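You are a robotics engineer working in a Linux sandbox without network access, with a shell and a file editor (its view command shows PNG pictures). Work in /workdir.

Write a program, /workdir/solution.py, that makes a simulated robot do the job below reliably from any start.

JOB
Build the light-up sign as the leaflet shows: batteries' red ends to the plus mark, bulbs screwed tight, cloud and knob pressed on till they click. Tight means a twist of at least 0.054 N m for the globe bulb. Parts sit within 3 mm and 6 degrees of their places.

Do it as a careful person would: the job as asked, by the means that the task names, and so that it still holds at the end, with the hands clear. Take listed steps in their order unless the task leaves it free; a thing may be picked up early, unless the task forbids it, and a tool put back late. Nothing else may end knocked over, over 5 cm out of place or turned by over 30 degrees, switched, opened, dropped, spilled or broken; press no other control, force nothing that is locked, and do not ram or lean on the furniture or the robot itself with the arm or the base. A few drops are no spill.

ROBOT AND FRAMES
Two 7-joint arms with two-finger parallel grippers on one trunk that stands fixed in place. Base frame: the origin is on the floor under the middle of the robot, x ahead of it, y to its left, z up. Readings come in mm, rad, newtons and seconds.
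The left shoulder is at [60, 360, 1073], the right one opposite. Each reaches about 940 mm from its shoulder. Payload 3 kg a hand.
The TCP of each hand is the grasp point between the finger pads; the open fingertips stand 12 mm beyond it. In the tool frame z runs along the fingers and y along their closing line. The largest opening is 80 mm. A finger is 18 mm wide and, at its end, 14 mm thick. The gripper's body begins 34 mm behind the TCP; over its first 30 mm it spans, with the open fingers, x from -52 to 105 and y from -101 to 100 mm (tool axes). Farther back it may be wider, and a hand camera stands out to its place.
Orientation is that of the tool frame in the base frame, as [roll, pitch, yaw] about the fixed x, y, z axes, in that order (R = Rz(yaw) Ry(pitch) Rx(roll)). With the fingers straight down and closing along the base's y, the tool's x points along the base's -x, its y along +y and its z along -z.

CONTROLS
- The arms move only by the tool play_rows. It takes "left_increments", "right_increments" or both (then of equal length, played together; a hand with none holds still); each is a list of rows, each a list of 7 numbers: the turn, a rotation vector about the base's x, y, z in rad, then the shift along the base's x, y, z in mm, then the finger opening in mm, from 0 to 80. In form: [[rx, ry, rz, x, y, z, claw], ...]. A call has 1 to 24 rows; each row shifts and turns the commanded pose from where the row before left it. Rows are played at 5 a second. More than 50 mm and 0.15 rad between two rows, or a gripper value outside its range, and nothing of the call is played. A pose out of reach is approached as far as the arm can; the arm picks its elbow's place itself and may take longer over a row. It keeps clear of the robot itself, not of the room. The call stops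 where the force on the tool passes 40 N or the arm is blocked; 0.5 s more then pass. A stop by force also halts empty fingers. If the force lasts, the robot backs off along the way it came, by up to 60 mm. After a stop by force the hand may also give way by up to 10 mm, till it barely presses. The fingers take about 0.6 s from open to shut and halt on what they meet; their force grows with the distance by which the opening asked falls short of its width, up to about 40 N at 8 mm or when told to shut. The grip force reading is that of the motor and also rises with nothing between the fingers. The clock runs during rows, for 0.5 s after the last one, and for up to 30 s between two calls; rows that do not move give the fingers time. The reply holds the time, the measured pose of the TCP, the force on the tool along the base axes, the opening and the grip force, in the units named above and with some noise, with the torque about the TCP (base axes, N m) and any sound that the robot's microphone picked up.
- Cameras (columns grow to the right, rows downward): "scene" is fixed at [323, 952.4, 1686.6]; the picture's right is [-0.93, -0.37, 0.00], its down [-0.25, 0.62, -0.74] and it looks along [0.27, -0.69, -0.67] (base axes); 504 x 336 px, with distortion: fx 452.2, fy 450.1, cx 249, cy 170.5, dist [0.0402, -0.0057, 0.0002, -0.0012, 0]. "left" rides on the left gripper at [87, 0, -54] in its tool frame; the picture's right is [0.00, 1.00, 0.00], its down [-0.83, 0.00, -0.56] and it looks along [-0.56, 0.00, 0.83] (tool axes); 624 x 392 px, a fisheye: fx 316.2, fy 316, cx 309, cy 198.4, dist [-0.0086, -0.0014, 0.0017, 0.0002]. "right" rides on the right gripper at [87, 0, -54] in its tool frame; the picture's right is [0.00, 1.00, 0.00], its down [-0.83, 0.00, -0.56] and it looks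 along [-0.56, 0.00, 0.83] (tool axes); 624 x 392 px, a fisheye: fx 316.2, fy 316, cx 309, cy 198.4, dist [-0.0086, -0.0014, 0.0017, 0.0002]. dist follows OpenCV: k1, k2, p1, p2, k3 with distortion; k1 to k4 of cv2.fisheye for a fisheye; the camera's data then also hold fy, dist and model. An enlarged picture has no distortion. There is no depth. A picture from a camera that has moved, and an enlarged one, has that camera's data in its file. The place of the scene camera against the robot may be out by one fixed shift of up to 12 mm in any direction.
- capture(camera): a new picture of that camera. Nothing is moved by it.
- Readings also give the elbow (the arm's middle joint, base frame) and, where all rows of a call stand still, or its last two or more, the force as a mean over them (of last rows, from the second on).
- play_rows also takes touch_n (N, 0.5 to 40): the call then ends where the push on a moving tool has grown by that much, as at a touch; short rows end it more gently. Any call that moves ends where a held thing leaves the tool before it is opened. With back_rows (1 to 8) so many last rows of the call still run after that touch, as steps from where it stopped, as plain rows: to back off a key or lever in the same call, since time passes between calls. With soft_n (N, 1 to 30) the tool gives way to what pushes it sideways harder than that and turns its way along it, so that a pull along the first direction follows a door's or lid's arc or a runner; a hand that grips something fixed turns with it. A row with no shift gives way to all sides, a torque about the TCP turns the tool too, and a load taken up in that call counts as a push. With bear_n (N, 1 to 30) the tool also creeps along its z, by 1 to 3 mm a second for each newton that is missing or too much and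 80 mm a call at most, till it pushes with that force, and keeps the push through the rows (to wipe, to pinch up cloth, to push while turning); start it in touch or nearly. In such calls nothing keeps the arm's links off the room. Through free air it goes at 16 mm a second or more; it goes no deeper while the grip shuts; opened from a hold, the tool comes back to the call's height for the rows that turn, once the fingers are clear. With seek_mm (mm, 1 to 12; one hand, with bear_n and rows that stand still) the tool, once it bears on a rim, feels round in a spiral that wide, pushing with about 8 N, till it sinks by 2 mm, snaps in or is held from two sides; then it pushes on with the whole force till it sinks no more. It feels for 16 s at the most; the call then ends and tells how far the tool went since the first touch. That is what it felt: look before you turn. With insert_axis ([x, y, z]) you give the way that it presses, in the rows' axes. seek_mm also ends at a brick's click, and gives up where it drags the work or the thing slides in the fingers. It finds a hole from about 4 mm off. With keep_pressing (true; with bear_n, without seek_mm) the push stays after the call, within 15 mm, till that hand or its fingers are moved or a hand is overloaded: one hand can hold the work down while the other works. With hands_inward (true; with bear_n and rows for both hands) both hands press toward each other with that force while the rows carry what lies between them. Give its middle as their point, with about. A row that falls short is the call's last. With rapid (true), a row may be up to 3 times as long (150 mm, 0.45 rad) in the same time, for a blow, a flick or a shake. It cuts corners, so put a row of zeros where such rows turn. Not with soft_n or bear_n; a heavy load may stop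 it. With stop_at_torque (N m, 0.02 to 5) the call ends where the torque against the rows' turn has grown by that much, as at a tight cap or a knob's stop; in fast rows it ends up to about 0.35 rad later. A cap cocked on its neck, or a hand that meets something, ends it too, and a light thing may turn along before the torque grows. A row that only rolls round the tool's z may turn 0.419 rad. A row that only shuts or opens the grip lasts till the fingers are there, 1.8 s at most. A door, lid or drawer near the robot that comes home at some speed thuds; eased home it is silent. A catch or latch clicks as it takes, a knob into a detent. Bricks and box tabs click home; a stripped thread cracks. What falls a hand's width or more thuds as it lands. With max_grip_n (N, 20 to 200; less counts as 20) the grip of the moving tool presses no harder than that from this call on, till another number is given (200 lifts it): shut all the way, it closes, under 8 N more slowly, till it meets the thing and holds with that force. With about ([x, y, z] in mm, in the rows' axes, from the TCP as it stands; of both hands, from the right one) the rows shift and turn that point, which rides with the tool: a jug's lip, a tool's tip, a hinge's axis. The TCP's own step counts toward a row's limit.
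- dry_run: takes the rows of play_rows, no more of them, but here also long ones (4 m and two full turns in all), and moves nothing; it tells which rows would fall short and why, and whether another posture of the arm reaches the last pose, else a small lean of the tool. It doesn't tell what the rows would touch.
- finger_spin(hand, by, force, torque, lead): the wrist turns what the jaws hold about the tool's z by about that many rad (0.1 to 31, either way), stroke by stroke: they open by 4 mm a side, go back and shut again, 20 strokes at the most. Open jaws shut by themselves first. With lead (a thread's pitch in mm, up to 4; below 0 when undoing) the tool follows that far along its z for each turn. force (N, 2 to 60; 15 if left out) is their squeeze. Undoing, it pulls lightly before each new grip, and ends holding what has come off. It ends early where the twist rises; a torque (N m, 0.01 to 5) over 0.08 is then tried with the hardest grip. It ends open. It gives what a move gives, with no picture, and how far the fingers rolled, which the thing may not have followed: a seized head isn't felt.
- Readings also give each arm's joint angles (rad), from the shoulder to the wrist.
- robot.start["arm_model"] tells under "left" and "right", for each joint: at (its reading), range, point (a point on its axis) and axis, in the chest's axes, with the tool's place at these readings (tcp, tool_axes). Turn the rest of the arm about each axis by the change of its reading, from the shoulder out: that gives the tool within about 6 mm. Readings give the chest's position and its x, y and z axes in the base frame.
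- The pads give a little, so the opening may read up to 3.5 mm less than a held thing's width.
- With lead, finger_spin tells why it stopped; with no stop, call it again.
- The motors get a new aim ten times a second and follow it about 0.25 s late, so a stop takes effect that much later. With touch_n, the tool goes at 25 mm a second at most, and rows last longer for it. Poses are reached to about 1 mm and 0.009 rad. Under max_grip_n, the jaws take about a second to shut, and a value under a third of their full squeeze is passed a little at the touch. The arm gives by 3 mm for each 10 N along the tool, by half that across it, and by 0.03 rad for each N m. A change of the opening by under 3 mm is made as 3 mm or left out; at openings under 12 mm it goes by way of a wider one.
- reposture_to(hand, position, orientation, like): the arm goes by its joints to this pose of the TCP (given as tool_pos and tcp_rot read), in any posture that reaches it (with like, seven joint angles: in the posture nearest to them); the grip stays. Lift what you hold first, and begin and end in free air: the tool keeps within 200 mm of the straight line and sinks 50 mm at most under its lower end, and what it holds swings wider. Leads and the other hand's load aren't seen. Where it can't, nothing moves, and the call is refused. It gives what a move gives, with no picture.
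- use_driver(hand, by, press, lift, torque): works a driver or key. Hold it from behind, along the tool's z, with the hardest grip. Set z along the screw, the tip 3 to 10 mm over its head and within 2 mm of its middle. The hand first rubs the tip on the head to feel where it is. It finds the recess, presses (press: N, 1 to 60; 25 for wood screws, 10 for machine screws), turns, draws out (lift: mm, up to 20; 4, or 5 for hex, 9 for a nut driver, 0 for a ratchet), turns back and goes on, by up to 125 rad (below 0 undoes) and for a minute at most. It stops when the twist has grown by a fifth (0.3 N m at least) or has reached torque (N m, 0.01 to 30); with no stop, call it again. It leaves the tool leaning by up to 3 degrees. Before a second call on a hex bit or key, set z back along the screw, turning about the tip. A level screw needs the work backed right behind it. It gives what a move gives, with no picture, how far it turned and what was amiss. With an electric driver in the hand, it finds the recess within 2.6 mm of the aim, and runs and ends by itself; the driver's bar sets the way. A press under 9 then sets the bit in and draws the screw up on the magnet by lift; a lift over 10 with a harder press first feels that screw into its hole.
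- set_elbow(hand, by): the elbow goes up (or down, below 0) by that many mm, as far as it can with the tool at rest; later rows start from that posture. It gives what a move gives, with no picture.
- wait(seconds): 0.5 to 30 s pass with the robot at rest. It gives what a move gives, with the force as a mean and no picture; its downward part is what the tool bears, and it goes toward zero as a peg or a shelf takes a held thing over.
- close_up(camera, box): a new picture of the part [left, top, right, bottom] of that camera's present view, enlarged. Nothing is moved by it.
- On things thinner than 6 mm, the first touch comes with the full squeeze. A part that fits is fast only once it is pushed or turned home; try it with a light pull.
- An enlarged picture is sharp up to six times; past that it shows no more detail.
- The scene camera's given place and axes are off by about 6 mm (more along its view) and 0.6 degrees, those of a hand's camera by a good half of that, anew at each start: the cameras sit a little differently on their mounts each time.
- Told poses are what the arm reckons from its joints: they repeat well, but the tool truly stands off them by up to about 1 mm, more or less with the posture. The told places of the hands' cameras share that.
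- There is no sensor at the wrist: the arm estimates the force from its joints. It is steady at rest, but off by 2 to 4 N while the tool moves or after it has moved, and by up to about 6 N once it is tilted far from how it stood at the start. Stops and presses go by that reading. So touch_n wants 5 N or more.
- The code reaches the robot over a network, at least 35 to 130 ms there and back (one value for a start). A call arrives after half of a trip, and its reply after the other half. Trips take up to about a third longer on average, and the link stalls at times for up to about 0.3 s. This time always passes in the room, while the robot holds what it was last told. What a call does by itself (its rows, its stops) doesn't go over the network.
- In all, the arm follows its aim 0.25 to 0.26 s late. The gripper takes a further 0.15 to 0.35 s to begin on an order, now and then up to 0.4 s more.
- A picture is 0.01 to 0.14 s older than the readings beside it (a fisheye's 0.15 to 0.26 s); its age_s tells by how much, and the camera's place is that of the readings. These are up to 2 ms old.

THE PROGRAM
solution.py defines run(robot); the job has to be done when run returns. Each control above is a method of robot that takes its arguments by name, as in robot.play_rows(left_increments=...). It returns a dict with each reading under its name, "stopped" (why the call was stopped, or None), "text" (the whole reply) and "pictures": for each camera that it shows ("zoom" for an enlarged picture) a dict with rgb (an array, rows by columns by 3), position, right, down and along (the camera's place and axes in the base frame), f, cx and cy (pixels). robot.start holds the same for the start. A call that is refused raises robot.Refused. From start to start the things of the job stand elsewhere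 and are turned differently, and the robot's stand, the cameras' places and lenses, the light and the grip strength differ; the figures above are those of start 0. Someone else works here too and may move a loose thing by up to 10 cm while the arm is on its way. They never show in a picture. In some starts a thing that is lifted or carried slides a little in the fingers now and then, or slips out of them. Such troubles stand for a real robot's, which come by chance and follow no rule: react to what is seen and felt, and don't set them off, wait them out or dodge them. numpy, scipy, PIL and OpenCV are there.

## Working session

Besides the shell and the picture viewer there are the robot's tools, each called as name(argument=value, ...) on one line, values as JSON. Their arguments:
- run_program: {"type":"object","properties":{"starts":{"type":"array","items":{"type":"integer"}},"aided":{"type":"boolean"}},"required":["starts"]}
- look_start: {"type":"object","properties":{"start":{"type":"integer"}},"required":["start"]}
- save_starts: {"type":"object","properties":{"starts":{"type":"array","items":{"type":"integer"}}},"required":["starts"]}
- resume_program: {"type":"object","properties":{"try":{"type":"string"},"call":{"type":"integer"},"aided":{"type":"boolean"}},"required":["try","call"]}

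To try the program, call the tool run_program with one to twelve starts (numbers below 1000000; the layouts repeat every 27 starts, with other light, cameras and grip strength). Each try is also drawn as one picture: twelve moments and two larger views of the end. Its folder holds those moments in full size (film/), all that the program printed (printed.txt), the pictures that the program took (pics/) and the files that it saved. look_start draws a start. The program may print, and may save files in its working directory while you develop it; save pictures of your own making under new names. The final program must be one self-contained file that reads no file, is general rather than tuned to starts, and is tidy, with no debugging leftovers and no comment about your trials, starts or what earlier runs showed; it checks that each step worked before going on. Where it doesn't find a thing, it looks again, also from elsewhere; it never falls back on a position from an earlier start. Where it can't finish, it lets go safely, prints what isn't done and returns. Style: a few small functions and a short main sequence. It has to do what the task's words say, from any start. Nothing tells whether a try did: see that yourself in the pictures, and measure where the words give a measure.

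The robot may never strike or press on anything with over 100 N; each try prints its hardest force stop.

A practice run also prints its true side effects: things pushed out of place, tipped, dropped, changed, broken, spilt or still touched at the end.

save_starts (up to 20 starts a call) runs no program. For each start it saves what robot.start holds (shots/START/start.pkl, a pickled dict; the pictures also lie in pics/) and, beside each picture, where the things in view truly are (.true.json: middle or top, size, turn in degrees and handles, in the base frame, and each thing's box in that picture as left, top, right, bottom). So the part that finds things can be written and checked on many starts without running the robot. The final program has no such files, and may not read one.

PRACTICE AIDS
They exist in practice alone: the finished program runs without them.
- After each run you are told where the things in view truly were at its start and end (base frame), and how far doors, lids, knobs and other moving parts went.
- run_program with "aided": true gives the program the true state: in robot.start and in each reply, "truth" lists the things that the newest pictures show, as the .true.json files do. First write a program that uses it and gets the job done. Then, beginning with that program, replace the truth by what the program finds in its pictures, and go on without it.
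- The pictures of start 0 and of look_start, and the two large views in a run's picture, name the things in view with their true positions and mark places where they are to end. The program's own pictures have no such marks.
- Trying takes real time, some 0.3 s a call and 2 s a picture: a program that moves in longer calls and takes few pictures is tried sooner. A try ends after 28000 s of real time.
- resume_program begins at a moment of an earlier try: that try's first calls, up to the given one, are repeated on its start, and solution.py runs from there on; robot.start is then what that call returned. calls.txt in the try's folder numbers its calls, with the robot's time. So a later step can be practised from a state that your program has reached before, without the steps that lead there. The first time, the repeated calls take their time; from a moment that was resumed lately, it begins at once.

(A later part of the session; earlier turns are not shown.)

```bash
cd /workdir; cat solution.py | sed -n 1,420p
```

```text
"""Builds the light-up sign: batteries, cloud, moon, star, bulbs, knob.

The left arm finds the parts with its own camera and fits them. The board and the bulb
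holder are slid within its reach where needed, and slid back at the end.
Lengths are in mm and angles in degrees. A pose is a 4 x 4 matrix in the base frame.
"""
import re
from collections import namedtuple
from dataclasses import dataclass, replace
from itertools import product

import cv2
import numpy as np
from scipy.ndimage import map_coordinates
from scipy.optimize import least_squares
from scipy.spatial.transform import Rotation


class Trouble(Exception):
    """A step did not work out."""


# ---------------------------------------------------------------- poses

def shift(x=0.0, y=0.0, z=0.0):
    pose = np.eye(4)
    pose[:3, 3] = x, y, z
    return pose


def turn(x=0.0, y=0.0, z=0.0):
    pose = np.eye(4)
    pose[:3, :3] = Rotation.from_rotvec([x, y, z], degrees=True).as_matrix()
    return pose


def flat(x, y, z, yaw=0.0):
    return shift(x, y, z) @ turn(z=yaw)


def above(pose, height):
    return shift(z=height) @ pose


def place_of(pose):
    return pose[:3, 3]


def apply(pose, points):
    return np.asarray(points, float) @ pose[:3, :3].T + pose[:3, 3]


def inverse(pose):
    return np.linalg.inv(pose)


def wrap(angle):
    return (angle + 180) % 360 - 180


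def yaw_of(pose):
    return np.degrees(np.arctan2(pose[1, 0] - pose[0, 1], pose[0, 0] + pose[1, 1]))


def tilt_of(pose):
    return np.degrees(np.arccos(np.clip(pose[2, 2], -1, 1)))


def rotvec_of(pose):
    return Rotation.from_matrix(pose[:3, :3]).as_rotvec(degrees=True)


def gap(a, b):
    return np.linalg.norm(place_of(a) - place_of(b))


def twist(a, b):
    return np.linalg.norm(rotvec_of(inverse(a) @ b))


def nudge(pose, by, axes=np.eye(3)):
    """The pose shifted by by[:3] and turned about its own origin by by[3:], both along axes."""
    moved = turn(*axes @ by[3:]) @ pose
    moved[:3, 3] = place_of(pose) + axes @ by[:3]
    return moved


# ---------------------------------------------------------------- shapes of the kit
# A shape maps the eye's place to outline points, their directions (the thing lies to the
# left as the eye sees it) and the tint in which the thing stands out there. Glass may look
# lighter or darker than what lies behind it.

TINTS = np.array([[1 / 3, 1 / 3, 1 / 3], [0.5, 0.5, -1], [1, -0.7, -0.3], [-0.8, 1, -0.2], [0, 0, 1]])
LIGHT, YELLOW, RED, GREEN, GLASS = range(5)


def arc(x, y, radius, start=0, end=360):
    angles = np.radians(np.linspace(start, end, 2 + int(abs(end - start) / 8)))
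    return np.c_[x + radius * np.cos(angles), y + radius * np.sin(angles)]


def oblong(x, y, length, width):
    return [x, y] + np.array([[-1, -1], [1, -1], [1, 1], [-1, 1]]) * [length / 2, width / 2]


def trace(corners, spacing):
    """Evenly spaced points round a closed line, with their directions."""
    loop = np.vstack([corners, corners[:1]])
    sides = np.diff(loop, axis=0)
    lengths = np.linalg.norm(sides, axis=1)
    ends = np.cumsum(lengths)
    marks = np.arange(spacing / 2, ends[-1], spacing)
    side = np.searchsorted(ends, marks)
    along = sides[side] / lengths[side, None]
    return loop[side + 1] - along * (ends[side] - marks)[:, None], along


def plate(corners, top, tint, bottom=None, spacing=2.0):
    """The edge of a level face; with bottom, the silhouette of the whole plate."""
    points, along = trace(np.asarray(corners, float), spacing)
    outward = np.c_[along[:, 1], -along[:, 0]]

    def shape(eye):
        facing = np.sum((eye[:2] - points) * outward, axis=1) > 0
        height = np.where(facing, top if bottom is None else bottom, top)
        return np.c_[points, height], np.c_[along, 0 * height], np.full(len(points), tint)
    return shape


def solid(cloud, tint, spacing=1.5):
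    """The silhouette of a convex body."""
    def shape(eye):
        ahead = cloud.mean(0) - eye
        across = np.cross(ahead, [0.3, 0.2, 0.1])
        rays = cloud - eye
        seen = np.c_[rays @ across, rays @ np.cross(across, ahead) / np.linalg.norm(ahead)]
        hull = cv2.convexHull(np.float32(1e3 * seen / (rays @ ahead)[:, None]), returnPoints=False)
        points, along = trace(cloud[hull[:, 0]], spacing)
        return points, along, np.full(len(points), tint)
    return shape


def lathe(*profile):
    """Points on a round body about z, from (radius, z) pairs."""
    return np.vstack([np.insert(arc(0, 0, radius), 2, z, axis=1) for radius, z in profile])


def join(*shapes):
    return lambda eye: tuple(np.concatenate(column) for column in zip(*(s(eye) for s in shapes)))


def pentagram(*radii):
    angles = np.radians(90 + np.arange(5 * len(radii)) * 72 / len(radii))
    return np.c_[np.cos(angles), np.sin(angles)] * np.tile(radii, 5)[:, None]


def part_of(shape, keep):
    """Those points of a shape for which keep(points, eye) holds."""
    def kept(eye):
        outline = shape(eye)
        return tuple(column[keep(outline[0], eye)] for column in outline)
    return kept


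def moved(shape, pose):
    def there(eye):
        points, along, tints = shape(apply(inverse(pose), eye))
        return apply(pose, points), along @ pose[:3, :3].T, tints
    return there


def block(x, y, length, width, bottom, top):
    return np.vstack([np.insert(oblong(x, y, length, width), 2, z, axis=1) for z in (bottom, top)])


def band(eye):
    """The line on a battery where its red end begins."""
    ring = arc(0, 0, CELL_RADIUS)[:-1]
    ring = ring[np.sum((eye[1:] - ring) * ring, axis=1) > 0.4 * CELL_RADIUS * np.linalg.norm(eye[1:])]
    along = np.c_[0 * ring[:, 0], -ring[:, 1], ring[:, 0]] / CELL_RADIUS
    return np.insert(ring, 0, CELL_BAND, axis=1), along, np.full(len(ring), RED)


def globe(eye):
    """The silhouette of a bulb's glass."""
    distance = np.linalg.norm(eye)
    across = np.cross(eye, [0.3, 0.2, 0.1])
    axes = np.array([across, np.cross(eye, across) / distance]) / np.linalg.norm(across)
    rim = arc(0, 0, GLOBE * np.sqrt(1 - (GLOBE / distance) ** 2))[:-1]
    points = eye * (GLOBE / distance) ** 2 + rim @ axes
    return points, np.c_[-rim[:, 1], rim[:, 0]] @ axes / GLOBE, np.full(len(points), GLASS)


def beside_globe(points, eye):
    return np.linalg.norm(np.cross(points, eye), axis=1) > (GLOBE + 0.5) * np.linalg.norm(points - eye, axis=1)


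@dataclass(eq=False)
class Part:
    name: str
    shape: object
    outline: np.ndarray     # seen from above
    period: float = 360     # the turn after which it looks the same
    height: float = 0       # of its origin over the table
    berth: float = 8        # the room to leave round it

    @property
    def half(self):
        return np.abs(self.outline).max(axis=0)


GLOBE, CELL_RADIUS, CELL_BAND = 12.5, 5.1, 7.7
CELL_BODY = lathe((CELL_RADIUS, -22.1), (CELL_RADIUS, 20.6))[:, [2, 0, 1]]
CLOUD_LINE = np.vstack([arc(26, -12.5, 14, -90, 78), arc(12.3, 8.3, 18, -23, 154),
                        arc(-17.5, 10.3, 15, 22, 218), arc(-26, -12.5, 14, 103, 270)])
MOON_LINE = np.vstack([arc(0, 0, 26, 56, 304), arc(17.5, 0, 21.3, 259, 101)])
STAR_LINE = pentagram(78, 40)
HOLES = range(-110, 111, 55)

BOARD = Part('board', plate(oblong(0, 0, 284, 164)[::-1], 17.4, LIGHT, spacing=4), oblong(0, 0, 300, 180), 180)
HOLDER = Part('bulb holder', join(solid(block(0, 0, 36, 260, 0, 19), YELLOW, 4),
                                  *(plate(arc(0, y, 5.3)[::-1], 19, LIGHT, spacing=2.5) for y in HOLES)),
              oblong(0, 0, 36, 260), 180)
REST = Part('battery rest', solid(block(0, 0, 39.6, 71.6, 0.3, 5), YELLOW, 3), oblong(0, 0, 40, 72), 180)
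CELL = Part('battery', join(part_of(solid(CELL_BODY, GREEN), lambda points, eye: points[:, 0] < CELL_BAND),
                            part_of(solid(CELL_BODY, RED), lambda points, eye: points[:, 0] > CELL_BAND), band),
            oblong(0, 0, 44, 11), height=10.4, berth=36)
CLOUD = Part('cloud', plate(CLOUD_LINE, 14, LIGHT), CLOUD_LINE, berth=26)
MOON = Part('moon', plate(MOON_LINE, 10.5, YELLOW, 0, 1.5), MOON_LINE, berth=24)
STAR = Part('star', join(plate(STAR_LINE, 8, RED, 0, 3),
                         *(plate(arc(x, y, 7.8)[::-1], 8, RED, 0, 3) for x, y in pentagram(50))), STAR_LINE, 72)
KNOB = Part('knob', solid(lathe((11.9, 0), (11.9, 15.5), (11, 17)), YELLOW), arc(0, 0, 12), 1, berth=22)
BULB = Part('bulb', join(globe, part_of(solid(lathe((7, -9.5), (7, -15)), GLASS, 1), beside_globe),
                         part_of(solid(lathe((4.7, -15), (4.7, -23.6), (2.9, -26)), GLASS, 1),
                                 lambda points, eye: beside_globe(points, eye) & (points[:, 2] < -20))),
            arc(0, 0, GLOBE), 1, 34)

# The board's origin lies on the table under its middle, with x towards the plus mark.
FACE = 14
SOCKETS = pentagram(50) + [-60, -6]
RINGS = [join(plate(arc(x, y, 7), 30, LIGHT, spacing=1.5), plate(arc(x, y, 5)[::-1], 30, LIGHT, spacing=1.5))
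         for x, y in SOCKETS]
BOX = join(part_of(solid(block(88, -50, 52, 48.5, FACE, 35), LIGHT, 2),
                   lambda points, eye: abs(points[:, 0] - 88) > 12),
           *(plate(oblong(130, -50, *size), 14.6, RED, spacing=2) for size in ((15, 3.8), (3.8, 15))))
PEGS = join(*(solid(lathe((2.5, FACE), (2.5, 21.5), (1.5, 22.5)) + [52.4, y, 0], YELLOW, 1) for y in (42.6, 61.4)))
NUT = plate([113, 52] + 8.08 * np.array([[np.cos(a), np.sin(a)] for a in np.radians(np.arange(30, 360, 60))]),
            17, LIGHT, spacing=1)


def grasps(point, yaws, leans=(0,), depth=0):
    """Poses of the hand on a part. Upright, its TCP is depth mm over the point; leaning, its tips get no lower."""
    return [flat(*point, yaw) @ turn(y=lean) @ shift(z=depth + 9 * np.tan(np.radians(lean)))
            for lean in leans for yaw in yaws]


@dataclass(eq=False)
class Step:
    part: Part
    seat: np.ndarray        # the part's place on the board
    marks: tuple            # the shapes on the board that it covers there
    grasps: list
    width: float            # between the fingers
    rest: float             # how far over its seat it lies before it is pressed or screwed home
    entry: float            # how far it slides in before that
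    top: float = None       # the height on the part at which it is pressed till it clicks


ROUND = range(0, 360, 15)
STEPS = [
    *(Step(CELL, shift(88, y, 22.8), (), grasps((0, 0, 0), (0, 180), depth=9.5), 10.5, 5.5, 12, 5.2)
      for y in (-37.75, -62.25)),
    Step(CLOUD, shift(88, -50, 30.3), (BOX,), grasps((-3.5, -0.9, 17), (0, 180)), 51, 0.9, 3.8, 14),
    Step(MOON, shift(66.1, 52, FACE), (PEGS,), grasps((-13.9, 0, 5), (-90, 90), (0, 12, 20, 25), 8), 24, 0, 8.5),
    Step(STAR, shift(-60, -6, FACE), (), grasps((0, 0, 15), range(18, 360, 36), (0, 12, 22, 32), 7.5), 26, 0, 16),
    *(Step(BULB, shift(*SOCKETS[k], 45.2), (RINGS[k],), grasps((0, 0, 0), ROUND, (0, 10, 20), 1.5), 25, 4.3, 6.3)
      for k in (0, 1, 4, 2, 3)),
    Step(KNOB, shift(113, 52, 17.3), (NUT,), grasps((0, 0, 18), ROUND), 24, 1.2, 10, 17),
]


# ---------------------------------------------------------------- seeing

class View:
    """A picture with its camera; mount corrects the camera's told pose."""

    def __init__(self, picture, mount):
        self.picture = picture
        self.told = shift(*picture['position'])
        self.told[:3, :3] = Rotation.from_matrix(np.c_[picture['right'], picture['down'], picture['along']]).as_matrix()
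        self.remount(mount)
        levels = cv2.GaussianBlur(np.float32(picture['rgb']), (0, 0), 0.8)
        self.tints = np.moveaxis(np.log(levels + 25) @ np.float32(TINTS.T), 2, 0).copy()
        self.tints[LIGHT] = levels.mean(axis=2) / 128

    def remount(self, mount):
        self.camera = nudge(self.told, mount, self.told[:3, :3])
        self.eye = place_of(self.camera)

    def project(self, points):
        return project(self.picture, self.camera, points)

    def shows(self, pixels):
        return np.all((pixels > 4) & (pixels < np.array(self.tints.shape[:0:-1]) - 5), axis=-1)


def project(lens, camera, points):
    local = (points - place_of(camera)) @ camera[:3, :3]
    if lens.get('model') == 'fisheye':
        radius = np.hypot(local[..., 0], local[..., 1]) + 1e-9
        angle = np.arctan2(radius, local[..., 2])
        scale = angle * np.polyval([*lens['dist'][::-1], 1], angle ** 2) / radius
    else:
        scale = 1 / np.maximum(local[..., 2], 1)
    return local[..., :2] * scale[..., None] * [lens['f'], lens.get('fy', lens['f'])] + [lens['cx'], lens['cy']]


def outline_in(view, shape, pose):
    return shape(apply(inverse(pose), view.eye))


def search(view, shape, centre, reach, cell, yaws, skip=()):
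    """The best match (score, pose) of a level shape within reach of centre, but not at the points in skip."""
    points, _, tints = shape(view.eye - centre)
    inner, margin = int(reach / cell), int((np.linalg.norm(points, axis=1).max() + 25) / cell)
    grid = cell * np.arange(-inner - margin, inner + margin + 1)
    pixels = view.project(centre + np.stack([*np.meshgrid(grid, grid), np.zeros((len(grid),) * 2)], axis=-1))
    pixels, inside = np.float32(pixels), view.shows(pixels)
    slopes = {}
    for tint in np.unique(tints):
        level = cv2.remap(view.tints[tint], pixels, None, cv2.INTER_LINEAR, borderMode=cv2.BORDER_REPLICATE)
        slope = np.array(np.gradient(cv2.GaussianBlur(level, (0, 0), 1.0))[::-1])
        slopes[tint] = slope * inside / (np.hypot(*slope) + np.float32(0.035))

    def onto_grid(points):
        rays = points - view.eye
        return (view.eye + rays * (centre[2] - view.eye[2]) / rays[..., 2:] - centre)[..., :2]

    offsets = np.stack(np.meshgrid(grid[margin:-margin], grid[margin:-margin]), axis=-1)
    allowed = np.ones(offsets.shape[:2])
    for point in skip:
        allowed[np.linalg.norm(offsets - onto_grid(point), axis=-1) < 18] = 0
    best = -1, None
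    for yaw in yaws:
        pose = flat(*centre, yaw)
        points, along, tints = outline_in(view, shape, pose)
        ends = onto_grid(apply(pose, [points, points + 0.1 * along]))
        along = (ends[1] - ends[0]) / (np.linalg.norm(ends[1] - ends[0], axis=1, keepdims=True) + 1e-9)
        columns, rows = np.clip(np.rint(ends[0] / cell).astype(int) + margin, 0, 2 * margin).T
        score = 0
        for tint, slope in slopes.items():
            for image, inward in zip(slope, (-along[:, 1], along[:, 0])):
                kernel = np.zeros((2 * margin + 1,) * 2, np.float32)
                np.add.at(kernel, (rows, columns), inward * (tints == tint) / len(tints))
                score = score + allowed * cv2.matchTemplate(image, kernel, cv2.TM_CCORR)
        if score.max() > best[0]:
            best = score.max(), shift(*offsets.reshape(-1, 2)[score.argmax()]) @ pose
    return best


Edges = namedtuple('Edges', 'points pixels inward scale expected')


def find_edges(view, shape, pose, reach):
    """The picture's edges within reach of the outline that the shape has at this pose."""
    points, along, tints = outline_in(view, shape, pose)
    world = apply(pose, points)
    pixels = view.project(world)
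    ahead = view.project(apply(pose, points + 0.1 * along)) - pixels
    inward = np.c_[ahead[:, 1], -ahead[:, 0]] / (np.linalg.norm(ahead, axis=1, keepdims=True) + 1e-9)
    scale = np.linalg.norm(view.project(world + view.camera[:3, 0]) - pixels, axis=1)
    width = max(reach * np.median(scale), 1.5) + 1.5
    steps = np.arange(-width, width + 0.1, 0.5)
    probes = pixels[:, None] + inward[:, None] * steps[:, None]
    layers = np.broadcast_to(tints[:, None], probes.shape[:2])
    slope = np.gradient(map_coordinates(view.tints, [layers, probes[..., 1], probes[..., 0]], order=1), 0.5, axis=1)
    slope[tints == GLASS] = np.abs(slope[tints == GLASS])
    peak = (slope * (1 - 0.5 * (steps / width) ** 2)).argmax(axis=1)
    height = slope[np.arange(len(peak)), peak]
    weight = np.maximum(slope - 0.5 * height[:, None], 0) * (np.abs(steps - steps[peak, None]) < 2.6)
    offset = weight @ steps / (weight.sum(axis=1) + 1e-9)
    seen = view.shows(pixels) & view.shows(probes[:, 0]) & view.shows(probes[:, -1])
    found = seen & (height > 0.015) & (peak > 0) & (peak < len(steps) - 1)
    return Edges(points[found], (pixels + inward * offset[:, None])[found], inward[found], scale[found], seen.sum())


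def misses(view, edges, pose):
    """How far, in mm, the found edges lie from the outline at this pose."""
    return np.sum((view.project(apply(pose, edges.points)) - edges.pixels) * edges.inward, axis=1) / edges.scale


def fit(view, shape, pose, slack, reach=3.0, axes=np.eye(3)):
    """Refines a pose on the picture's edges; slack is how far each of its six numbers may be off.

    Gives the pose and the share of the outline that agrees with it.
    """
    slack, start, change = np.array(slack, float), pose, np.zeros(6)
    for width in (reach, reach, reach / 2, reach / 4, 0.5, 0.4):
        edges = find_edges(view, shape, pose, width)
        if len(edges.points) < 12:
            return pose, 0.0
        spread = max(width / 4, 0.5 / np.median(edges.scale))

        def errors(x):
            off = misses(view, edges, nudge(start, x * slack, axes)) / spread
            return np.r_[np.sign(off) * np.sqrt(np.log1p(off ** 2) / 4), x]
        change = least_squares(errors, change, max_nfev=12).x
        pose = nudge(start, change * slack, axes)
    edges = find_edges(view, shape, pose, 0.8)
    return pose, np.sum(np.abs(misses(view, edges, pose)) < 0.3 + 2 / edges.scale) / max(edges.expected, 1)


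# ---------------------------------------------------------------- moving
# A hand's pose is that of its TCP, with z up the wrist and x pointing away from its camera.

SHOULDERS = {'left': np.array([60, 360, 1073]), 'right': np.array([60, -360, 1073])}
STRETCH = 708       # how far the wrist may be from the shoulder
ROLL = 155          # how far the wrist rolls from the middle of its range with ease
DOWN = turn(y=180)
STILL = [0] * 6
```

```bash
cd /workdir; cat solution.py | sed -n 420,780p
```

```text
STILL = [0] * 6


class Arm:
    """One arm with its gripper and its camera."""

    def __init__(self, robot, side):
        self.robot, self.side, self.shoulder = robot, side, SHOULDERS[side]
        self.clicked = False
        self.note(robot.start)
        self.claw = 80
        self.mount = np.zeros(6)
        self.lens = robot.start['pictures'][side]
        self.camera = inverse(self.pose) @ View(self.lens, self.mount).told

    def note(self, reply):
        self.reply = reply
        self.pose = shift(*reply[self.side + '_tool_pos'])
        self.pose[:3, :3] = Rotation.from_euler('xyz', reply[self.side + '_tcp_rot']).as_matrix() @ DOWN[:3, :3]
        self.opening = reply[self.side + '_opening']
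        self.clicked |= bool(re.search('heard.*(snap|click)', reply['text']))

    def call(self, control, **arguments):
        try:
            reply = getattr(self.robot, control)(**arguments)
        except self.robot.Refused as refusal:
            raise Trouble(refusal)
        if self.side + '_tool_pos' in reply:
            self.note(reply)
        return reply

    def play(self, rows, **options):
        """Plays rows of turns and shifts, until one of them is stopped."""
        for first in range(0, len(rows), 24):
            batch = [[*map(float, row), float(self.claw)] for row in rows[first:first + 24]]
            self.call('play_rows', **{self.side + '_increments': batch}, **options)
            if 'left the tool' in str(self.reply['stopped']):
                raise Trouble('the part slipped out of the fingers')
            if self.reply['stopped']:
                return

    def bearing(self, hand):
        way = place_of(hand) - self.shoulder
        return np.degrees(np.arctan2(way[1], way[0]))

    def roll(self, hand):
        return wrap(yaw_of(hand) - self.bearing(hand) + 45)

    def shortfall(self, hand):
        """How far a pose of the hand lies beyond easy reach."""
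        way = apply(hand, [0, 0, 207]) - self.shoulder
        along = way @ hand[:3, 2]
        return max(np.hypot(np.sqrt(way @ way - along ** 2) - 88, along) - STRETCH, 0)

    def strain(self, hand):
        roll = abs(self.roll(hand))
        return 5 * self.shortfall(hand) + 0.3 * max(roll - ROLL, 0) + 0.01 * roll + 0.1 * tilt_of(hand)

    def move(self, goal, step=40, **options):
        """Goes straight to a pose, rolling the wrist the way that its range allows."""
        spin = self.roll(goal) + self.bearing(goal) - self.roll(self.pose) - self.bearing(self.pose)
        if twist(self.pose, goal) < 15:
            spin = wrap(spin)
        lean, last_lean = (rotvec_of(hand @ turn(z=-yaw_of(hand))) for hand in (self.pose, goal))
        way, tilt = place_of(goal) - place_of(self.pose), last_lean - lean
        count = int(max(np.linalg.norm(way) / step, (abs(spin) + np.linalg.norm(tilt)) / min(step / 2, 8))) + 1
        turns = [turn(*lean + share * tilt) @ turn(z=share * spin) for share in np.linspace(0, 1, count + 1)]
        self.play([[*np.radians(rotvec_of(b @ a.T)), *way / count] for a, b in zip(turns, turns[1:])], **options)

    def feel(self, goal, step=5, force=7):
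        """Moves until it touches something twice over; tells how far it stayed off the goal."""
        for attempt in range(4):
            start = self.pose
            self.move(goal, step, touch_n=force)
            if gap(self.pose, goal) < 1.5 or (attempt and gap(self.pose, start) < 1.5):
                break
        return gap(self.pose, goal)

    def centre(self, goal, axes=(1, 1, 0)):
        """Takes out what is left between the hand and the goal along these axes."""
        for _ in range(5):
            way = (place_of(goal) - place_of(self.pose)) * axes
            if np.linalg.norm(way) < 0.35:
                return
            self.play([[0, 0, 0, *np.clip(0.7 * way, -3, 3)]])

    def grip(self, opening, force=200):
        self.claw = min(opening, 80)
        self.play([STILL] * 2, max_grip_n=force)

    def look(self, point=None, size=None):
        """The whole picture, or the part that shows size mm round a point, enlarged."""
        if point is None:
            return View(self.call('capture', camera=self.side)['pictures'][self.side], self.mount)
        camera = self.pose @ self.camera
        half = max(0.5 * size * self.lens['f'] / np.linalg.norm(point - place_of(camera)), 35)
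        corner = np.array(self.lens['rgb'].shape[1::-1]) - 1
        middle = np.clip(project(self.lens, camera, point), 20, corner - 20)
        box = np.r_[np.maximum(middle - half, 0), np.minimum(middle + half, corner)]
        return View(self.call('close_up', camera=self.side, box=[int(b) for b in box])['pictures']['zoom'], self.mount)


# ---------------------------------------------------------------- finding things

LOOKOUTS = [flat(570, 130, 1050), flat(570, -60, 980), flat(620, 330, 980), flat(690, 130, 980, -90)]
PARKS = {'left': flat(450, 480, 1060), 'right': flat(450, -480, 1060)}
TILES = list(product((620, 820), (-120, 80, 280, 480)))
HOVER = 105         # the height over the table at which a hand travels
LEVEL, ASKEW = [3, 3, 0, 0, 0, 4], [4, 4, 6, 12, 12, 8]
SLANTS = [turn(x, y) for x, y in ((0, 0), (18, 0), (-18, 0), (0, 18), (0, -18))]
SURE = 0.38         # the rating from which a match in a wide view counts
CLEAR = 0.68        # the rating that a level part reaches in a close view
STAYS = 1.25        # by so much a match counts more at the place where the thing last was


class Bench:
    """The arms, the table and what is known of the things on it."""

    def __init__(self, robot):
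        self.arm, self.helper = Arm(robot, 'left'), Arm(robot, 'right')
        self.table = 740.0      # a first guess; calibrate measures it
        self.poses = {}         # where each loose thing was last seen
        self.lay = {}           # where the parts that can be retrieved after a fall lay before it
        self.misled = []        # parts, each with a place where a close view did not show it
        self.slid = {BOARD: np.eye(4), HOLDER: np.eye(4)}
        self.placed, self.done = [], []

    def over(self, hand, extra=0):
        return above(hand, self.table + HOVER + extra - hand[2, 3])

    def marks(self, *covered):
        """What shows of the board, with the bulbs that are fast in it."""
        bare = [step for step in STEPS if step not in (*self.placed, *covered)]
        return join(BOARD.shape, *(mark for step in bare for mark in step.marks),
                    *(moved(globe, step.seat) for step in self.done if step.part is BULB))

    def loose(self):
        """The things that should lie on the table, the bulbs aside."""
        left = {step.part for step in STEPS if step not in self.placed}
        return [BOARD, HOLDER, REST] + [part for part in (STAR, CLOUD, MOON, KNOB, CELL) if part in left]

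    def holes(self):
        """The places of bulbs in the holder, near ones first: those still to be emptied, and the others."""
        holes = sorted((shift(0, y, BULB.height) for y in HOLES), key=lambda hole: (self.poses[HOLDER] @ hole)[0, 3])
        used = sum(step.part is BULB for step in self.placed)
        return holes[used:], holes[:used]


def travel(bench, arm, goal, claw=None):
    """Takes a hand up into the free air, and there to the goal, setting its opening on the way."""
    if arm.pose[2, 3] < bench.table + HOVER - 10:
        arm.move(bench.over(arm.pose), 15)
    if claw is not None:
        arm.claw = claw
    for _ in range(2):
        arm.move(goal)
        arm.play([STILL])
        if gap(arm.pose, goal) < 4 and twist(arm.pose, goal) < 3:
            return
    raise Trouble('the hand does not get there')


def alike(pose, other, part):
    """Of the poses at which the part looks the same, the one nearest to the other."""
    return pose @ turn(z=part.period * round(wrap(yaw_of(other) - yaw_of(pose)) / part.period))


def match(view, part, centre, reach, cell, skip=(), slack=LEVEL):
    """The part's best pose near centre, after a rating of it from 0 to 1."""
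    yaws = np.arange(0, part.period, np.degrees(2 * cell / max(part.half)))
    score, pose = search(view, part.shape, centre, reach, cell, yaws, skip)
    pose, share = fit(view, part.shape, pose, slack, 1.5 * cell)
    return share * score, pose


def clearance(points, pose, half):
    """How far the points lie, seen from above, outside an oblong with these half sides."""
    beyond = np.abs(apply(inverse(flat(*place_of(pose), yaw_of(pose))), points)[:, :2]) - half
    return np.linalg.norm(np.maximum(beyond, 0), axis=1) + np.minimum(beyond.max(axis=1), 0)


def lies_on(bench, pose, *bases):
    known = [base for base in bases if base in bench.poses]
    return any(clearance([place_of(pose)], bench.poses[base], base.half) < 0 for base in known)


def decoys(bench, part):
    """The places of other things that might be taken for the part."""
    places = [place for sought, place in bench.misled if sought is part]
    if part in (CELL, KNOB):
        places += [place_of(bench.poses[BOARD] @ step.seat) for step in bench.placed]
    if part is KNOB and MOON in bench.poses:
        places.append(place_of(bench.poses[MOON]))
    return places


def spot(bench, view, part):
    """Where a wide view shows the part, or None."""
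    cell, skip = np.clip(max(part.half) / 12, 2, 4), decoys(bench, part)
    last, matches = bench.poses.get(part), []
    if last is not None:
        rating, pose = match(view, part, place_of(last), max(25, *0.7 * part.half), cell, skip)
        matches.append((STAYS * rating, pose))
    if last is None or rating < 1.2 * SURE:
        matches += [match(view, part, np.r_[tile, bench.table + part.height], 105, cell, skip) for tile in TILES]
        if part in bench.lay:
            on_board = apply(bench.poses[BOARD], [[-90, 0, FACE + 8], [90, 0, FACE + 8]])
            matches += [match(view, part, centre, 105, cell, skip, ASKEW) for centre in on_board]
    if part is REST:
        matches = [(rating, pose) for rating, pose in matches if not lies_on(bench, pose, BOARD, HOLDER)]
    rating, pose = max(matches, key=lambda found: found[0])
    if rating > SURE:
        pose = flat(*place_of(pose), yaw_of(pose))
        return pose if last is None else alike(pose, last, part)


def survey(bench, *wanted):
    """Notes where the loose things lie now; looks from elsewhere too until the wanted ones are seen."""
    missing = bench.loose()
    for lookout in LOOKOUTS:
        travel(bench, bench.arm, lookout, 80)
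        view = bench.arm.look()
        for part in list(missing):
            pose = spot(bench, view, part)
            if pose is not None:
                if part is BOARD and BOARD not in bench.poses:
                    pose = max(pose, pose @ turn(z=180), key=lambda p: fit(view, bench.marks(), p, LEVEL)[1])
                bench.poses[part] = pose
                missing.remove(part)
        if not set(wanted) & set(missing):
            return
    raise Trouble('no %s in sight' % ' and no '.join(part.name for part in wanted if part in missing))


def lies_askew(bench, part, pose):
    return part in bench.lay and (pose[2, 3] > bench.table + part.height + 3 or tilt_of(pose) > 6)


def sight(bench, part, guess):
    """The exact pose of a part that lies under the hand, about as guessed or fallen on something, or None."""
    view, ground = bench.arm.look(place_of(guess), 2 * max(part.half) + 50), bench.table + part.height
    ray, cell = place_of(guess) - view.eye, np.clip(max(part.half) / 40, 1.2, 3)

    def match_at(z):
        return match(view, part, view.eye + ray * (z - view.eye[2]) / ray[2], 24, cell)
    rating, pose = match_at(ground if lies_askew(bench, part, guess) else guess[2, 3])
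    if rating < CLEAR and part in bench.lay:
        starts = product([match_at(ground + height)[1] for height in range(0, 41, 10)], SLANTS)
        fallen, share = max((fit(view, part.shape, level @ slant, ASKEW, 5) for level, slant in starts),
                            key=lambda found: found[1])
        if share > 0.6 and lies_askew(bench, part, fallen):
            return fallen
    if rating > SURE / 2:
        return alike(pose, guess, part)


def sight_board(bench, view, *covered):
    """Notes the exact pose of the board from a close view of a piece of it."""
    board, marks = bench.poses[BOARD], bench.marks(*covered)
    for reach in (3, 25):
        pose = search(view, marks, place_of(board), reach, 1.5, yaw_of(board) + np.linspace(-reach, reach, 7) / 6)[1]
        pose, share = fit(view, marks, pose, LEVEL)
        if share > 0.35:
            bench.poses[BOARD] = pose
            return pose
    raise Trouble('the board is not where it was')


def calibrate(bench):
    """Finds how the camera sits on the hand, and the table's height, from five views of the sockets."""
    arm, board, marks = bench.arm, bench.poses[BOARD], join(BOARD.shape, *RINGS)
    middle = apply(board, [*SOCKETS.mean(axis=0), 30])
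    sightings = []
    for yaw, lean in ((0, 0), (0, -20), (-90, 0), (-180, 20), (-180, 0)):
        travel(bench, arm, flat(*middle + [-35, 0, 110], yaw) @ turn(y=lean))
        view = arm.look(middle, 150)
        pose = max((search(view, marks, place_of(above(board, height)), 25, 1.5, [yaw_of(board)])
                    for height in range(-12, 13, 6)), key=lambda found: found[0])[1]
        pose, share = fit(view, marks, pose, [3, 3, 8, 0, 0, 2])
        if share < 0.7:
            raise Trouble('the sockets are not in sight')
        sightings.append((view, find_edges(view, marks, pose, 0.5)))

    def board_at(x):
        return nudge(board, np.r_[x[6:9], 0, 0, x[9]])

    def errors(x):
        for view, _ in sightings:
            view.remount(x[:6])
        return np.concatenate([misses(view, edges, board_at(x)) for view, edges in sightings])

    best = least_squares(errors, np.zeros(10), loss='soft_l1', f_scale=0.2)
    if np.percentile(np.abs(best.fun), 90) > 0.7:
        raise Trouble('the views of the sockets do not agree')
    arm.mount, bench.poses = best.x[:6], {BOARD: board_at(best.x)}
    bench.table = bench.poses[BOARD][2, 3]


# ---------------------------------------------------------------- bringing things within reach

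HANDLES = {BOARD: (grasps((20, -86, FACE + 13.5), (0, 180)), 8), HOLDER: (grasps((0, 0, 19), (-90, 90)), 36)}


def edge_points(bench, leave_out):
    """Points round the things on the table, and the room to leave by each."""
    parts = [part for part in bench.loose() if part in bench.poses and part not in leave_out]
    lines = [apply(bench.poses[part], np.insert(trace(part.outline, 5)[0], 2, 0, axis=1)) for part in parts]
    return np.vstack(lines), np.repeat([part.berth for part in parts], [len(line) for line in lines])


def best_stand(bench, part, cost, changes):
    """Of the changes (x, y, turn) by which the part slides without meeting anything, the cheapest one's pose."""
    start, half = bench.poses[part], part.half
    points, berths = edge_points(bench, [part])
    room = np.minimum(berths, clearance(points, start, half) - 1)
    if part is BOARD:
        room[room < -1] = -np.inf       # what lies on it rides along

    def stand(change, share=1.0):
        return nudge(start, share * np.array([change[0], change[1], 0, 0, 0, change[2]]))

    for change in sorted(changes, key=lambda c: cost(stand(c)) + 0.02 * np.hypot(c[0], c[1]) + 0.1 * abs(c[2])):
        if all(np.all(clearance(points, stand(change, share), half) > room) for share in np.linspace(1, 0.1, 10)):
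            return stand(change)
    return start


def slide(bench, part, cost, changes):
    """Slides the board by its rim, or the bulb holder, over the table to where the cost is least."""
    arm, (handles, width) = bench.helper if part is HOLDER else bench.arm, HANDLES[part]
    start = bench.poses[part]
    handle = min(handles, key=lambda handle: arm.strain(start @ handle))
    goal = best_stand(bench, part, lambda pose: cost(pose) + 5 * arm.shortfall(pose @ handle), changes)
    if gap(start, goal) + twist(start, goal) < 4:
        return
    if part is HOLDER:
        travel(bench, bench.arm, PARKS['left'])
    held = False
    try:
        travel(bench, arm, bench.over(start @ handle), 1.2 * width + 10)
        seen = sight_board(bench, arm.look(place_of(start @ handle), 200)) if part is BOARD else start
        if gap(seen, start) > 12 or arm.feel(seen @ handle) > 2:
            raise Trouble('the %s is not where it was' % part.name)
        arm.centre(seen @ handle, axes=(0, 0, 1))
        arm.grip(0, force=28)
        held = abs(arm.opening - width + 1) < 3.5
        if not held:
            raise Trouble('the %s is not in the fingers' % part.name)
        arm.feel(goal @ inverse(start) @ arm.pose, force=14)
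        bench.poses[part] = goal
    finally:
        arm.grip(1.2 * width + 10)
        travel(bench, arm, PARKS['right'] if part is HOLDER else bench.over(arm.pose))
        if held:
            survey(bench, part)
            bench.slid[part] = bench.poses[part] @ inverse(start) @ bench.slid[part]


def bring_seats(bench, steps):
    """Slides the board so that an upright hand gets to these seats, or as near as may be."""
    def cost(board):
```

```bash
cd /workdir; cat solution.py | sed -n 780,1090p
```

```text
    def cost(board):
        return max(bench.arm.shortfall(above(board @ step.seat, 8)) for step in steps)
    if cost(bench.poses[BOARD]) > 0:
        turns = np.r_[0, np.array([-10, -5, 0, 5]) - yaw_of(bench.slid[BOARD])]
        slide(bench, BOARD, cost, product(range(-90, 31, 6), range(-20, 221, 10), turns))


def bring_bulbs(bench):
    """Slides the holder so that an upright hand gets to its bulbs, or as near as may be."""
    holes = bench.holes()[0]

    def cost(holder):
        overhang = max(bench.poses[REST][0, 3] + 25 - holder[0, 3], 0)
        return max(bench.arm.shortfall(holder @ hole) for hole in holes) + 10 * overhang
    if min(bench.arm.shortfall(bench.poses[HOLDER] @ hole) for hole in holes) > 0:
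        slide(bench, HOLDER, cost, product(range(-200, 41, 10), range(0, 121, 10), range(-10, 61, 10)))


def slide_back(bench, part):
    """Undoes the slides of the board or the holder; a second pull makes up for creep in the fingers."""
    if np.allclose(bench.slid[part], np.eye(4)):
        return
    survey(bench, part)
    home = inverse(bench.slid[part]) @ bench.poses[part]

    def cost(pose):
        return gap(pose, home) + twist(pose, home)
    for _ in range(2):
        now = bench.poses[part]
        shifts = [np.r_[0, length + np.arange(-32, 33, 4)] for length in (place_of(home) - place_of(now))[:2]]
        if cost(now) > 10:
            slide(bench, part, cost, product(*shifts, (wrap(yaw_of(home) - yaw_of(now)), 0)))
    if cost(bench.poses[part]) > 30:
        raise Trouble('the %s is not back in its place' % part.name)


# ---------------------------------------------------------------- fitting the parts

FINGER = 16         # a finger's thickness
SLACK = 6           # the room between each open finger and the part
ACROSS_MOON = grasps((0, 0, 5), [side + yaw for side in (0, 180) for yaw in range(-30, 31, 10)], depth=9.5)


def finger_room(step, hand, obstacles):
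    """The room beside the open fingers of a hand that is round the part."""
    return clearance(obstacles, hand, [9, step.width / 2 + SLACK + FINGER]).min()


def choose_grasp(bench, step, pose, obstacles):
    """The grasp that suits both where the part lies and its seat, and the seat as turned for that grasp."""
    arm, board = bench.arm, bench.poses[BOARD]
    spins = range(0, 360, 30) if step.part.period == 1 else [0]
    if 1 < step.part.period < 360:
        spins = [yaw_of(inverse(board @ step.seat) @ alike(board @ step.seat, pose, step.part))]
    seats = [step.seat @ turn(z=spin) for spin in spins]

    def cost(grasp, seat):
        crowding = max(5 - finger_room(step, pose @ grasp, obstacles), 0)
        return arm.strain(pose @ grasp) + arm.strain(board @ seat @ grasp) + 2 * crowding
    return min(product(step.grasps, seats), key=lambda pair: cost(*pair))


def make_room(bench, step, pose, grasp, obstacles):
    """Drags a part with the shut fingertips to where the fingers fit round it."""
    arm, part = bench.arm, step.part
    bench.poses[part] = pose
    goal = best_stand(bench, part, lambda stand: max(8 - finger_room(step, stand @ grasp, obstacles), 0),
                      product(range(-30, 31, 5), range(-30, 31, 5), [0]))
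    top = flat(*place_of(pose @ grasp)[:2], bench.table + 18, yaw_of(pose @ grasp))
    travel(bench, arm, bench.over(top), 0)
    arm.feel(top)
    arm.play([STILL] * 3, bear_n=8)
    arm.move(goal @ inverse(pose) @ arm.pose, 3, bear_n=8)
    bench.poses[part] = goal


def retrieve(bench, step, pose):
    """Lifts a part that has fallen on something back to where it lay."""
    arm, part = bench.arm, step.part
    lay = alike(bench.lay[part], pose, part)
    fittings = join(bench.marks(), *(moved(placed.part.shape, placed.seat) for placed in bench.placed))
    obstacles = apply(bench.poses[BOARD], fittings(np.array([0, 0, 900]))[0])
    ways = [step, replace(step, grasps=ACROSS_MOON, width=52)] if part is MOON else [step]

    def hand_at(grasp):
        pads = apply(grasp, [0, 0, -8])
        return flat(*apply(pose, pads), yaw_of(pose)) @ shift(*-pads) @ grasp

    def cost(way, grasp):
        crowding, slope = max(5 - finger_room(way, hand_at(grasp), obstacles), 0), abs((pose @ grasp)[2, 1])
        return arm.strain(hand_at(grasp)) + arm.strain(lay @ grasp) + 2 * crowding + 10 * slope
    way, grasp = min(((way, grasp) for way in ways for grasp in way.grasps), key=lambda pair: cost(*pair))
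    travel(bench, arm, bench.over(hand_at(grasp)), way.width + 2 * SLACK)
    arm.feel(hand_at(grasp))
    if shut_on(arm, way):
        put_back(bench, way, lay @ grasp)
        bench.poses[part] = lay
    arm.grip(way.width + 2 * SLACK)


def shut_on(arm, step):
    """Shuts the fingers; tells whether they stop at the part's width."""
    arm.grip(0)
    return abs(arm.opening - step.width + 1) < 3.5


def look_at_hold(arm, part, hold):
    return arm.look(place_of(arm.pose @ hold), 2.6 * max(part.half) + 30)


def find(bench, step):
    """Gets the part and its seat within reach; gives the poses at which to look for the part."""
    part = step.part
    survey(bench, BOARD, HOLDER if part is BULB else part)
    later = STEPS[STEPS.index(step):]
    bring_seats(bench, later if part is BULB else [s for s in later if s.part is part])
    guesses = [bench.poses[part]] if part in bench.poses else []
    if part is CELL and not lies_on(bench, guesses[0], REST, BOARD):
        guesses[0][2, 3] = bench.table + CELL_RADIUS
    if part is BULB:
        bring_bulbs(bench)
        guesses += [bench.poses[HOLDER] @ hole for holes in bench.holes() for hole in holes]
    return guesses


def reach_for(bench, step):
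    """Sets the open fingers down round the part; gives the part's pose and its seat."""
    arm, part = bench.arm, step.part
    for guess in find(bench, step):
        obstacles = edge_points(bench, [part, {CELL: REST, BULB: HOLDER}.get(part)])[0]
        grasp, seat = choose_grasp(bench, step, guess, obstacles)
        travel(bench, arm, bench.over(guess @ grasp), step.width + 2 * SLACK)
        pose = sight(bench, part, guess)
        if pose is not None:
            break
        bench.misled.append((part, place_of(guess)))
    else:
        raise Trouble('the %s is not where it was' % part.name)
    if lies_askew(bench, part, pose):
        retrieve(bench, step, pose)
        raise Trouble('the %s lay askew' % part.name)
    if pose[2, 3] < bench.table + 1 and finger_room(step, pose @ grasp, obstacles) < 1:
        make_room(bench, step, pose, grasp, obstacles)
        raise Trouble('the %s lay too close to something' % part.name)
    if arm.feel(pose @ grasp) > 2.5:
        raise Trouble('the fingers do not get down by the %s' % part.name)
    if part in bench.lay:
        bench.lay[part] = pose
    return pose, seat


def take(arm, step, pose):
    """Grips the part; gives its pose in the hand."""
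    part, held = step.part, shut_on(arm, step)
    view = look_at_hold(arm, part, inverse(arm.pose) @ pose)
    seen, share = fit(view, part.shape, pose, [2, 2, 0, 0, 0, 3 * (part.period > 1)])
    if not held or share < 0.4:
        raise Trouble('the %s is not well in the fingers' % part.name)
    return inverse(arm.pose) @ seen


def put_back(bench, step, hand):
    """Lets go; what is still in the fingers goes back to where the hand took it."""
    arm = bench.arm
    arm.grip(0)
    if arm.opening > step.width / 2 and gap(arm.pose, hand) > 3:
        travel(bench, arm, bench.over(hand))
        arm.feel(hand)
    arm.grip(step.width + 2 * SLACK)


def check_hold(arm, step, hold):
    """The part's pose in the hand as it is now."""
    if arm.opening < step.width / 2:
        raise Trouble('the %s slipped out of the fingers' % step.part.name)
    view, pose = look_at_hold(arm, step.part, hold), arm.pose @ hold
    slack = [3, 1, 3, 2, 6, 3 * (step.part.period > 1)]
    seen, share = fit(view, step.part.shape, pose, slack, 4, arm.pose[:3, :3])
    if share < 0.4:
        raise Trouble('the %s has turned in the fingers' % step.part.name)
    # One picture tells the distance only roughly: within that doubt, a part has slid straight down.
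    seen, ray = inverse(arm.pose) @ seen, place_of(hold) - place_of(arm.camera)
    return shift(*ray / ray[0] * np.clip(hold[0, 3] - seen[0, 3], -2, 2)) @ seen


def insert(bench, step, hold, seat):
    """Lowers the held part into its seat and lets go of it."""
    arm = bench.arm
    for _ in range(3):
        hand = bench.poses[BOARD] @ seat @ inverse(hold)
        # A leaning hand stands off, so that the part does not hide its seat from the camera.
        travel(bench, arm, bench.over(hand @ shift(x=tilt_of(hand) * max(step.part.half) / 35), 20))
        hold = check_hold(arm, step, hold)
        board = sight_board(bench, arm.look(place_of(bench.poses[BOARD] @ seat), 150))
        goal = above(board @ seat, step.rest) @ inverse(hold)
        arm.feel(above(goal, step.entry + 3))
        arm.centre(goal)
        if arm.feel(goal, 1) > step.entry / 2:
            arm.play([STILL] * 3, bear_n=8, seek_mm=3, insert_axis=[0, 0, -1])
        if arm.pose[2, 3] - goal[2, 3] < step.entry / 2:
            arm.grip(step.width + 5)
            return
    raise Trouble('the %s does not go into its place' % step.part.name)


def offset_at_seat(bench, step, height):
    """How far the part lies, as seen from above, from being height mm over its seat."""
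    arm, part = bench.arm, step.part
    travel(bench, arm, bench.over(arm.pose, 10))
    view = arm.look(place_of(bench.poses[BOARD] @ step.seat), max(130, 2.4 * max(part.half)))
    goal = above(sight_board(bench, view, step) @ step.seat, height)
    pose, share = fit(view, part.shape, goal, [3, 3, 0, 0, 0, 4 * (part.period > 1)], 4)
    return gap(pose, goal) + twist(pose, goal) / 4 if share > 0.45 else np.inf


def upright(bench, step, height):
    """An upright pose of the hand over the part's seat, along the board."""
    seat = above(bench.poses[BOARD] @ step.seat, height)
    return min(seat, seat @ turn(z=180), key=bench.arm.strain)


def press(bench, step):
    """Presses the part with the shut fingertips, harder and harder, till it clicks."""
    arm, top = bench.arm, upright(bench, step, step.top + 12.5)
    travel(bench, arm, bench.over(top), 0)
    arm.feel(above(top, step.rest + 3))
    if arm.pose[2, 3] > top[2, 3] + step.rest + 5:
        raise Trouble('the %s stands too high' % step.part.name)
    for force in (12, 18, 24, 30, 30):
        if not arm.clicked:
            arm.play([STILL] * 8, bear_n=force, soft_n=3)
    if not arm.clicked:
        arm.feel(above(arm.pose, -8), 1, 12)
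    if not arm.clicked:
        raise Trouble('the %s does not click' % step.part.name)


def screw(bench, step):
    """Turns a bulb that stands in its socket until it is tight."""
    arm, seat = bench.arm, place_of(bench.poses[BOARD] @ step.seat)
    grasp = flat(*seat + [0, 0, step.rest + 3], arm.bearing(shift(*seat)) + 20)
    travel(bench, arm, bench.over(grasp), step.width + 10)
    if arm.feel(grasp) > 2.5:
        raise Trouble('the fingers do not get down by the bulb')
    arm.centre(grasp)
    for torque in (0.07, 0.13):
        arm.call('finger_spin', hand=arm.side, by=25, force=15, torque=torque, lead=2)
        arm.claw = arm.opening
    if 'rose to the torque' not in arm.reply['text'] or offset_at_seat(bench, step, 0) > 1.3:
        raise Trouble('the bulb is not tight')


def place(bench, step):
    """Takes the part from the table to its seat."""
    arm, part = bench.arm, step.part
    pose, seat = reach_for(bench, step)
    hand, arm.clicked = arm.pose, False
    try:
        insert(bench, step, take(arm, step, pose), seat)
    except Trouble:
        put_back(bench, step, hand)
        raise
    bench.poses[part] = above(bench.poses[BOARD] @ seat, step.rest)
    if offset_at_seat(bench, step, step.rest) > 2.2:
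        raise Trouble('the %s does not sit in its place' % part.name)
    del bench.poses[part]
    bench.placed.append(step)


def fit_part(bench, step):
    if step not in bench.placed:
        place(bench, step)
    if step.top:
        press(bench, step)
    if step.part is BULB:
        screw(bench, step)
    bench.done.append(step)


def prepare(bench):
    travel(bench, bench.helper, PARKS['right'])
    survey(bench, BOARD)
    calibrate(bench)
    survey(bench, *bench.loose())
    bench.lay = {part: bench.poses[part] for part in (CELL, CLOUD, MOON, STAR)}


def persist(bench, action, *arguments):
    """Tries an action a few times; tells whether it worked."""
    for _ in range(7):
        try:
            action(bench, *arguments)
            return True
        except Trouble as trouble:
            print('trouble:', trouble)
    return False


def run(robot):
    bench = Bench(robot)
    if persist(bench, prepare):
        for step in STEPS:
            if not persist(bench, fit_part, step):
                break
    undone = [step.part.name for step in STEPS if step not in bench.done]
    undone += [part.name + ' back in its place' for part in (HOLDER, BOARD) if not persist(bench, slide_back, part)]
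    persist(bench, travel, bench.arm, PARKS['left'], 80)
    print('not done: ' + ', '.join(undone) if undone else 'the sign is built')
```

View /workdir/runs/030_start46/film.png

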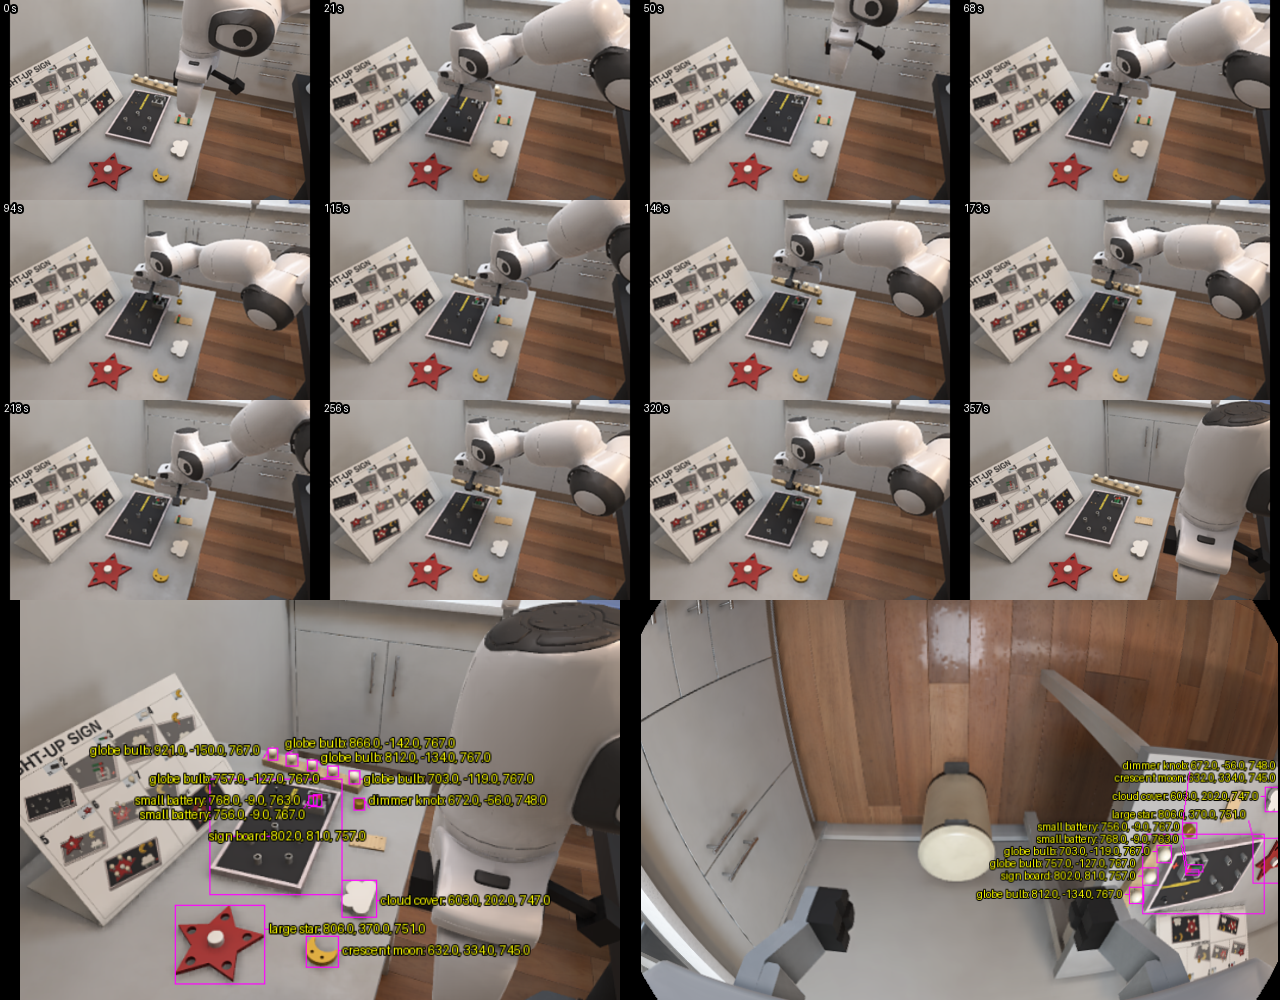

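```bash
cd /workdir; cut -c1-260 runs/030_start46/calls.txt | sed -n 50,140p
```

```text
50 86.8 s play_rows
51 88.3 s play_rows
52 89.1 s play_rows
53 89.2 s close_up
54 89.3 s close_up
55 93.1 s play_rows
56 93.9 s play_rows
57 94.6 s play_rows
58 95.4 s play_rows
59 96.2 s play_rows
60 97.0 s play_rows
61 97.7 s play_rows
62 100.1 s play_rows
63 101.0 s play_rows
64 102.4 s play_rows
65 103.8 s play_rows
66 106.8 s play_rows
67 107.5 s play_rows
68 107.6 s capture
69 114.6 s play_rows
70 115.4 s play_rows
71 115.5 s close_up
72 119.9 s play_rows
73 121.2 s play_rows
74 121.4 s close_up
75 123.3 s play_rows
76 124.8 s play_rows
77 125.5 s play_rows
78 125.6 s close_up
79 125.8 s close_up
80 129.5 s play_rows
81 130.3 s play_rows
82 131.1 s play_rows
83 134.2 s play_rows
84 136.0 s play_rows
85 137.8 s play_rows
86 141.1 s play_rows
87 142.5 s play_rows
88 144.0 s play_rows
89 144.9 s play_rows
90 145.6 s play_rows
91 145.7 s close_up
92 149.0 s play_rows
93 149.8 s play_rows
94 149.9 s capture
95 156.0 s play_rows
96 156.8 s play_rows
97 156.9 s close_up
98 160.2 s play_rows
99 161.0 s play_rows
100 164.4 s play_rows
101 170.2 s play_rows
102 171.5 s play_rows
103 173.2 s play_rows
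104 176.1 s play_rows
105 176.9 s play_rows
106 177.0 s capture
107 182.6 s play_rows
108 183.3 s play_rows
109 183.5 s close_up
110 187.5 s play_rows
111 188.3 s play_rows
112 191.5 s play_rows
113 192.3 s play_rows
114 193.5 s play_rows
115 194.5 s play_rows
116 196.1 s play_rows
117 198.2 s play_rows
118 199.7 s play_rows
119 203.9 s play_rows
120 205.1 s play_rows
121 206.1 s play_rows
122 207.9 s play_rows
123 210.7 s play_rows
124 211.4 s play_rows
125 211.5 s capture
126 217.7 s play_rows
127 218.4 s play_rows
128 218.5 s close_up
129 223.0 s play_rows
130 223.8 s play_rows
131 225.1 s play_rows
132 225.2 s close_up
133 227.1 s play_rows
134 228.6 s play_rows
135 229.3 s play_rows
136 229.4 s close_up
137 229.6 s close_up
138 233.3 s play_rows
139 234.1 s play_rows
140 234.9 s play_rows
```

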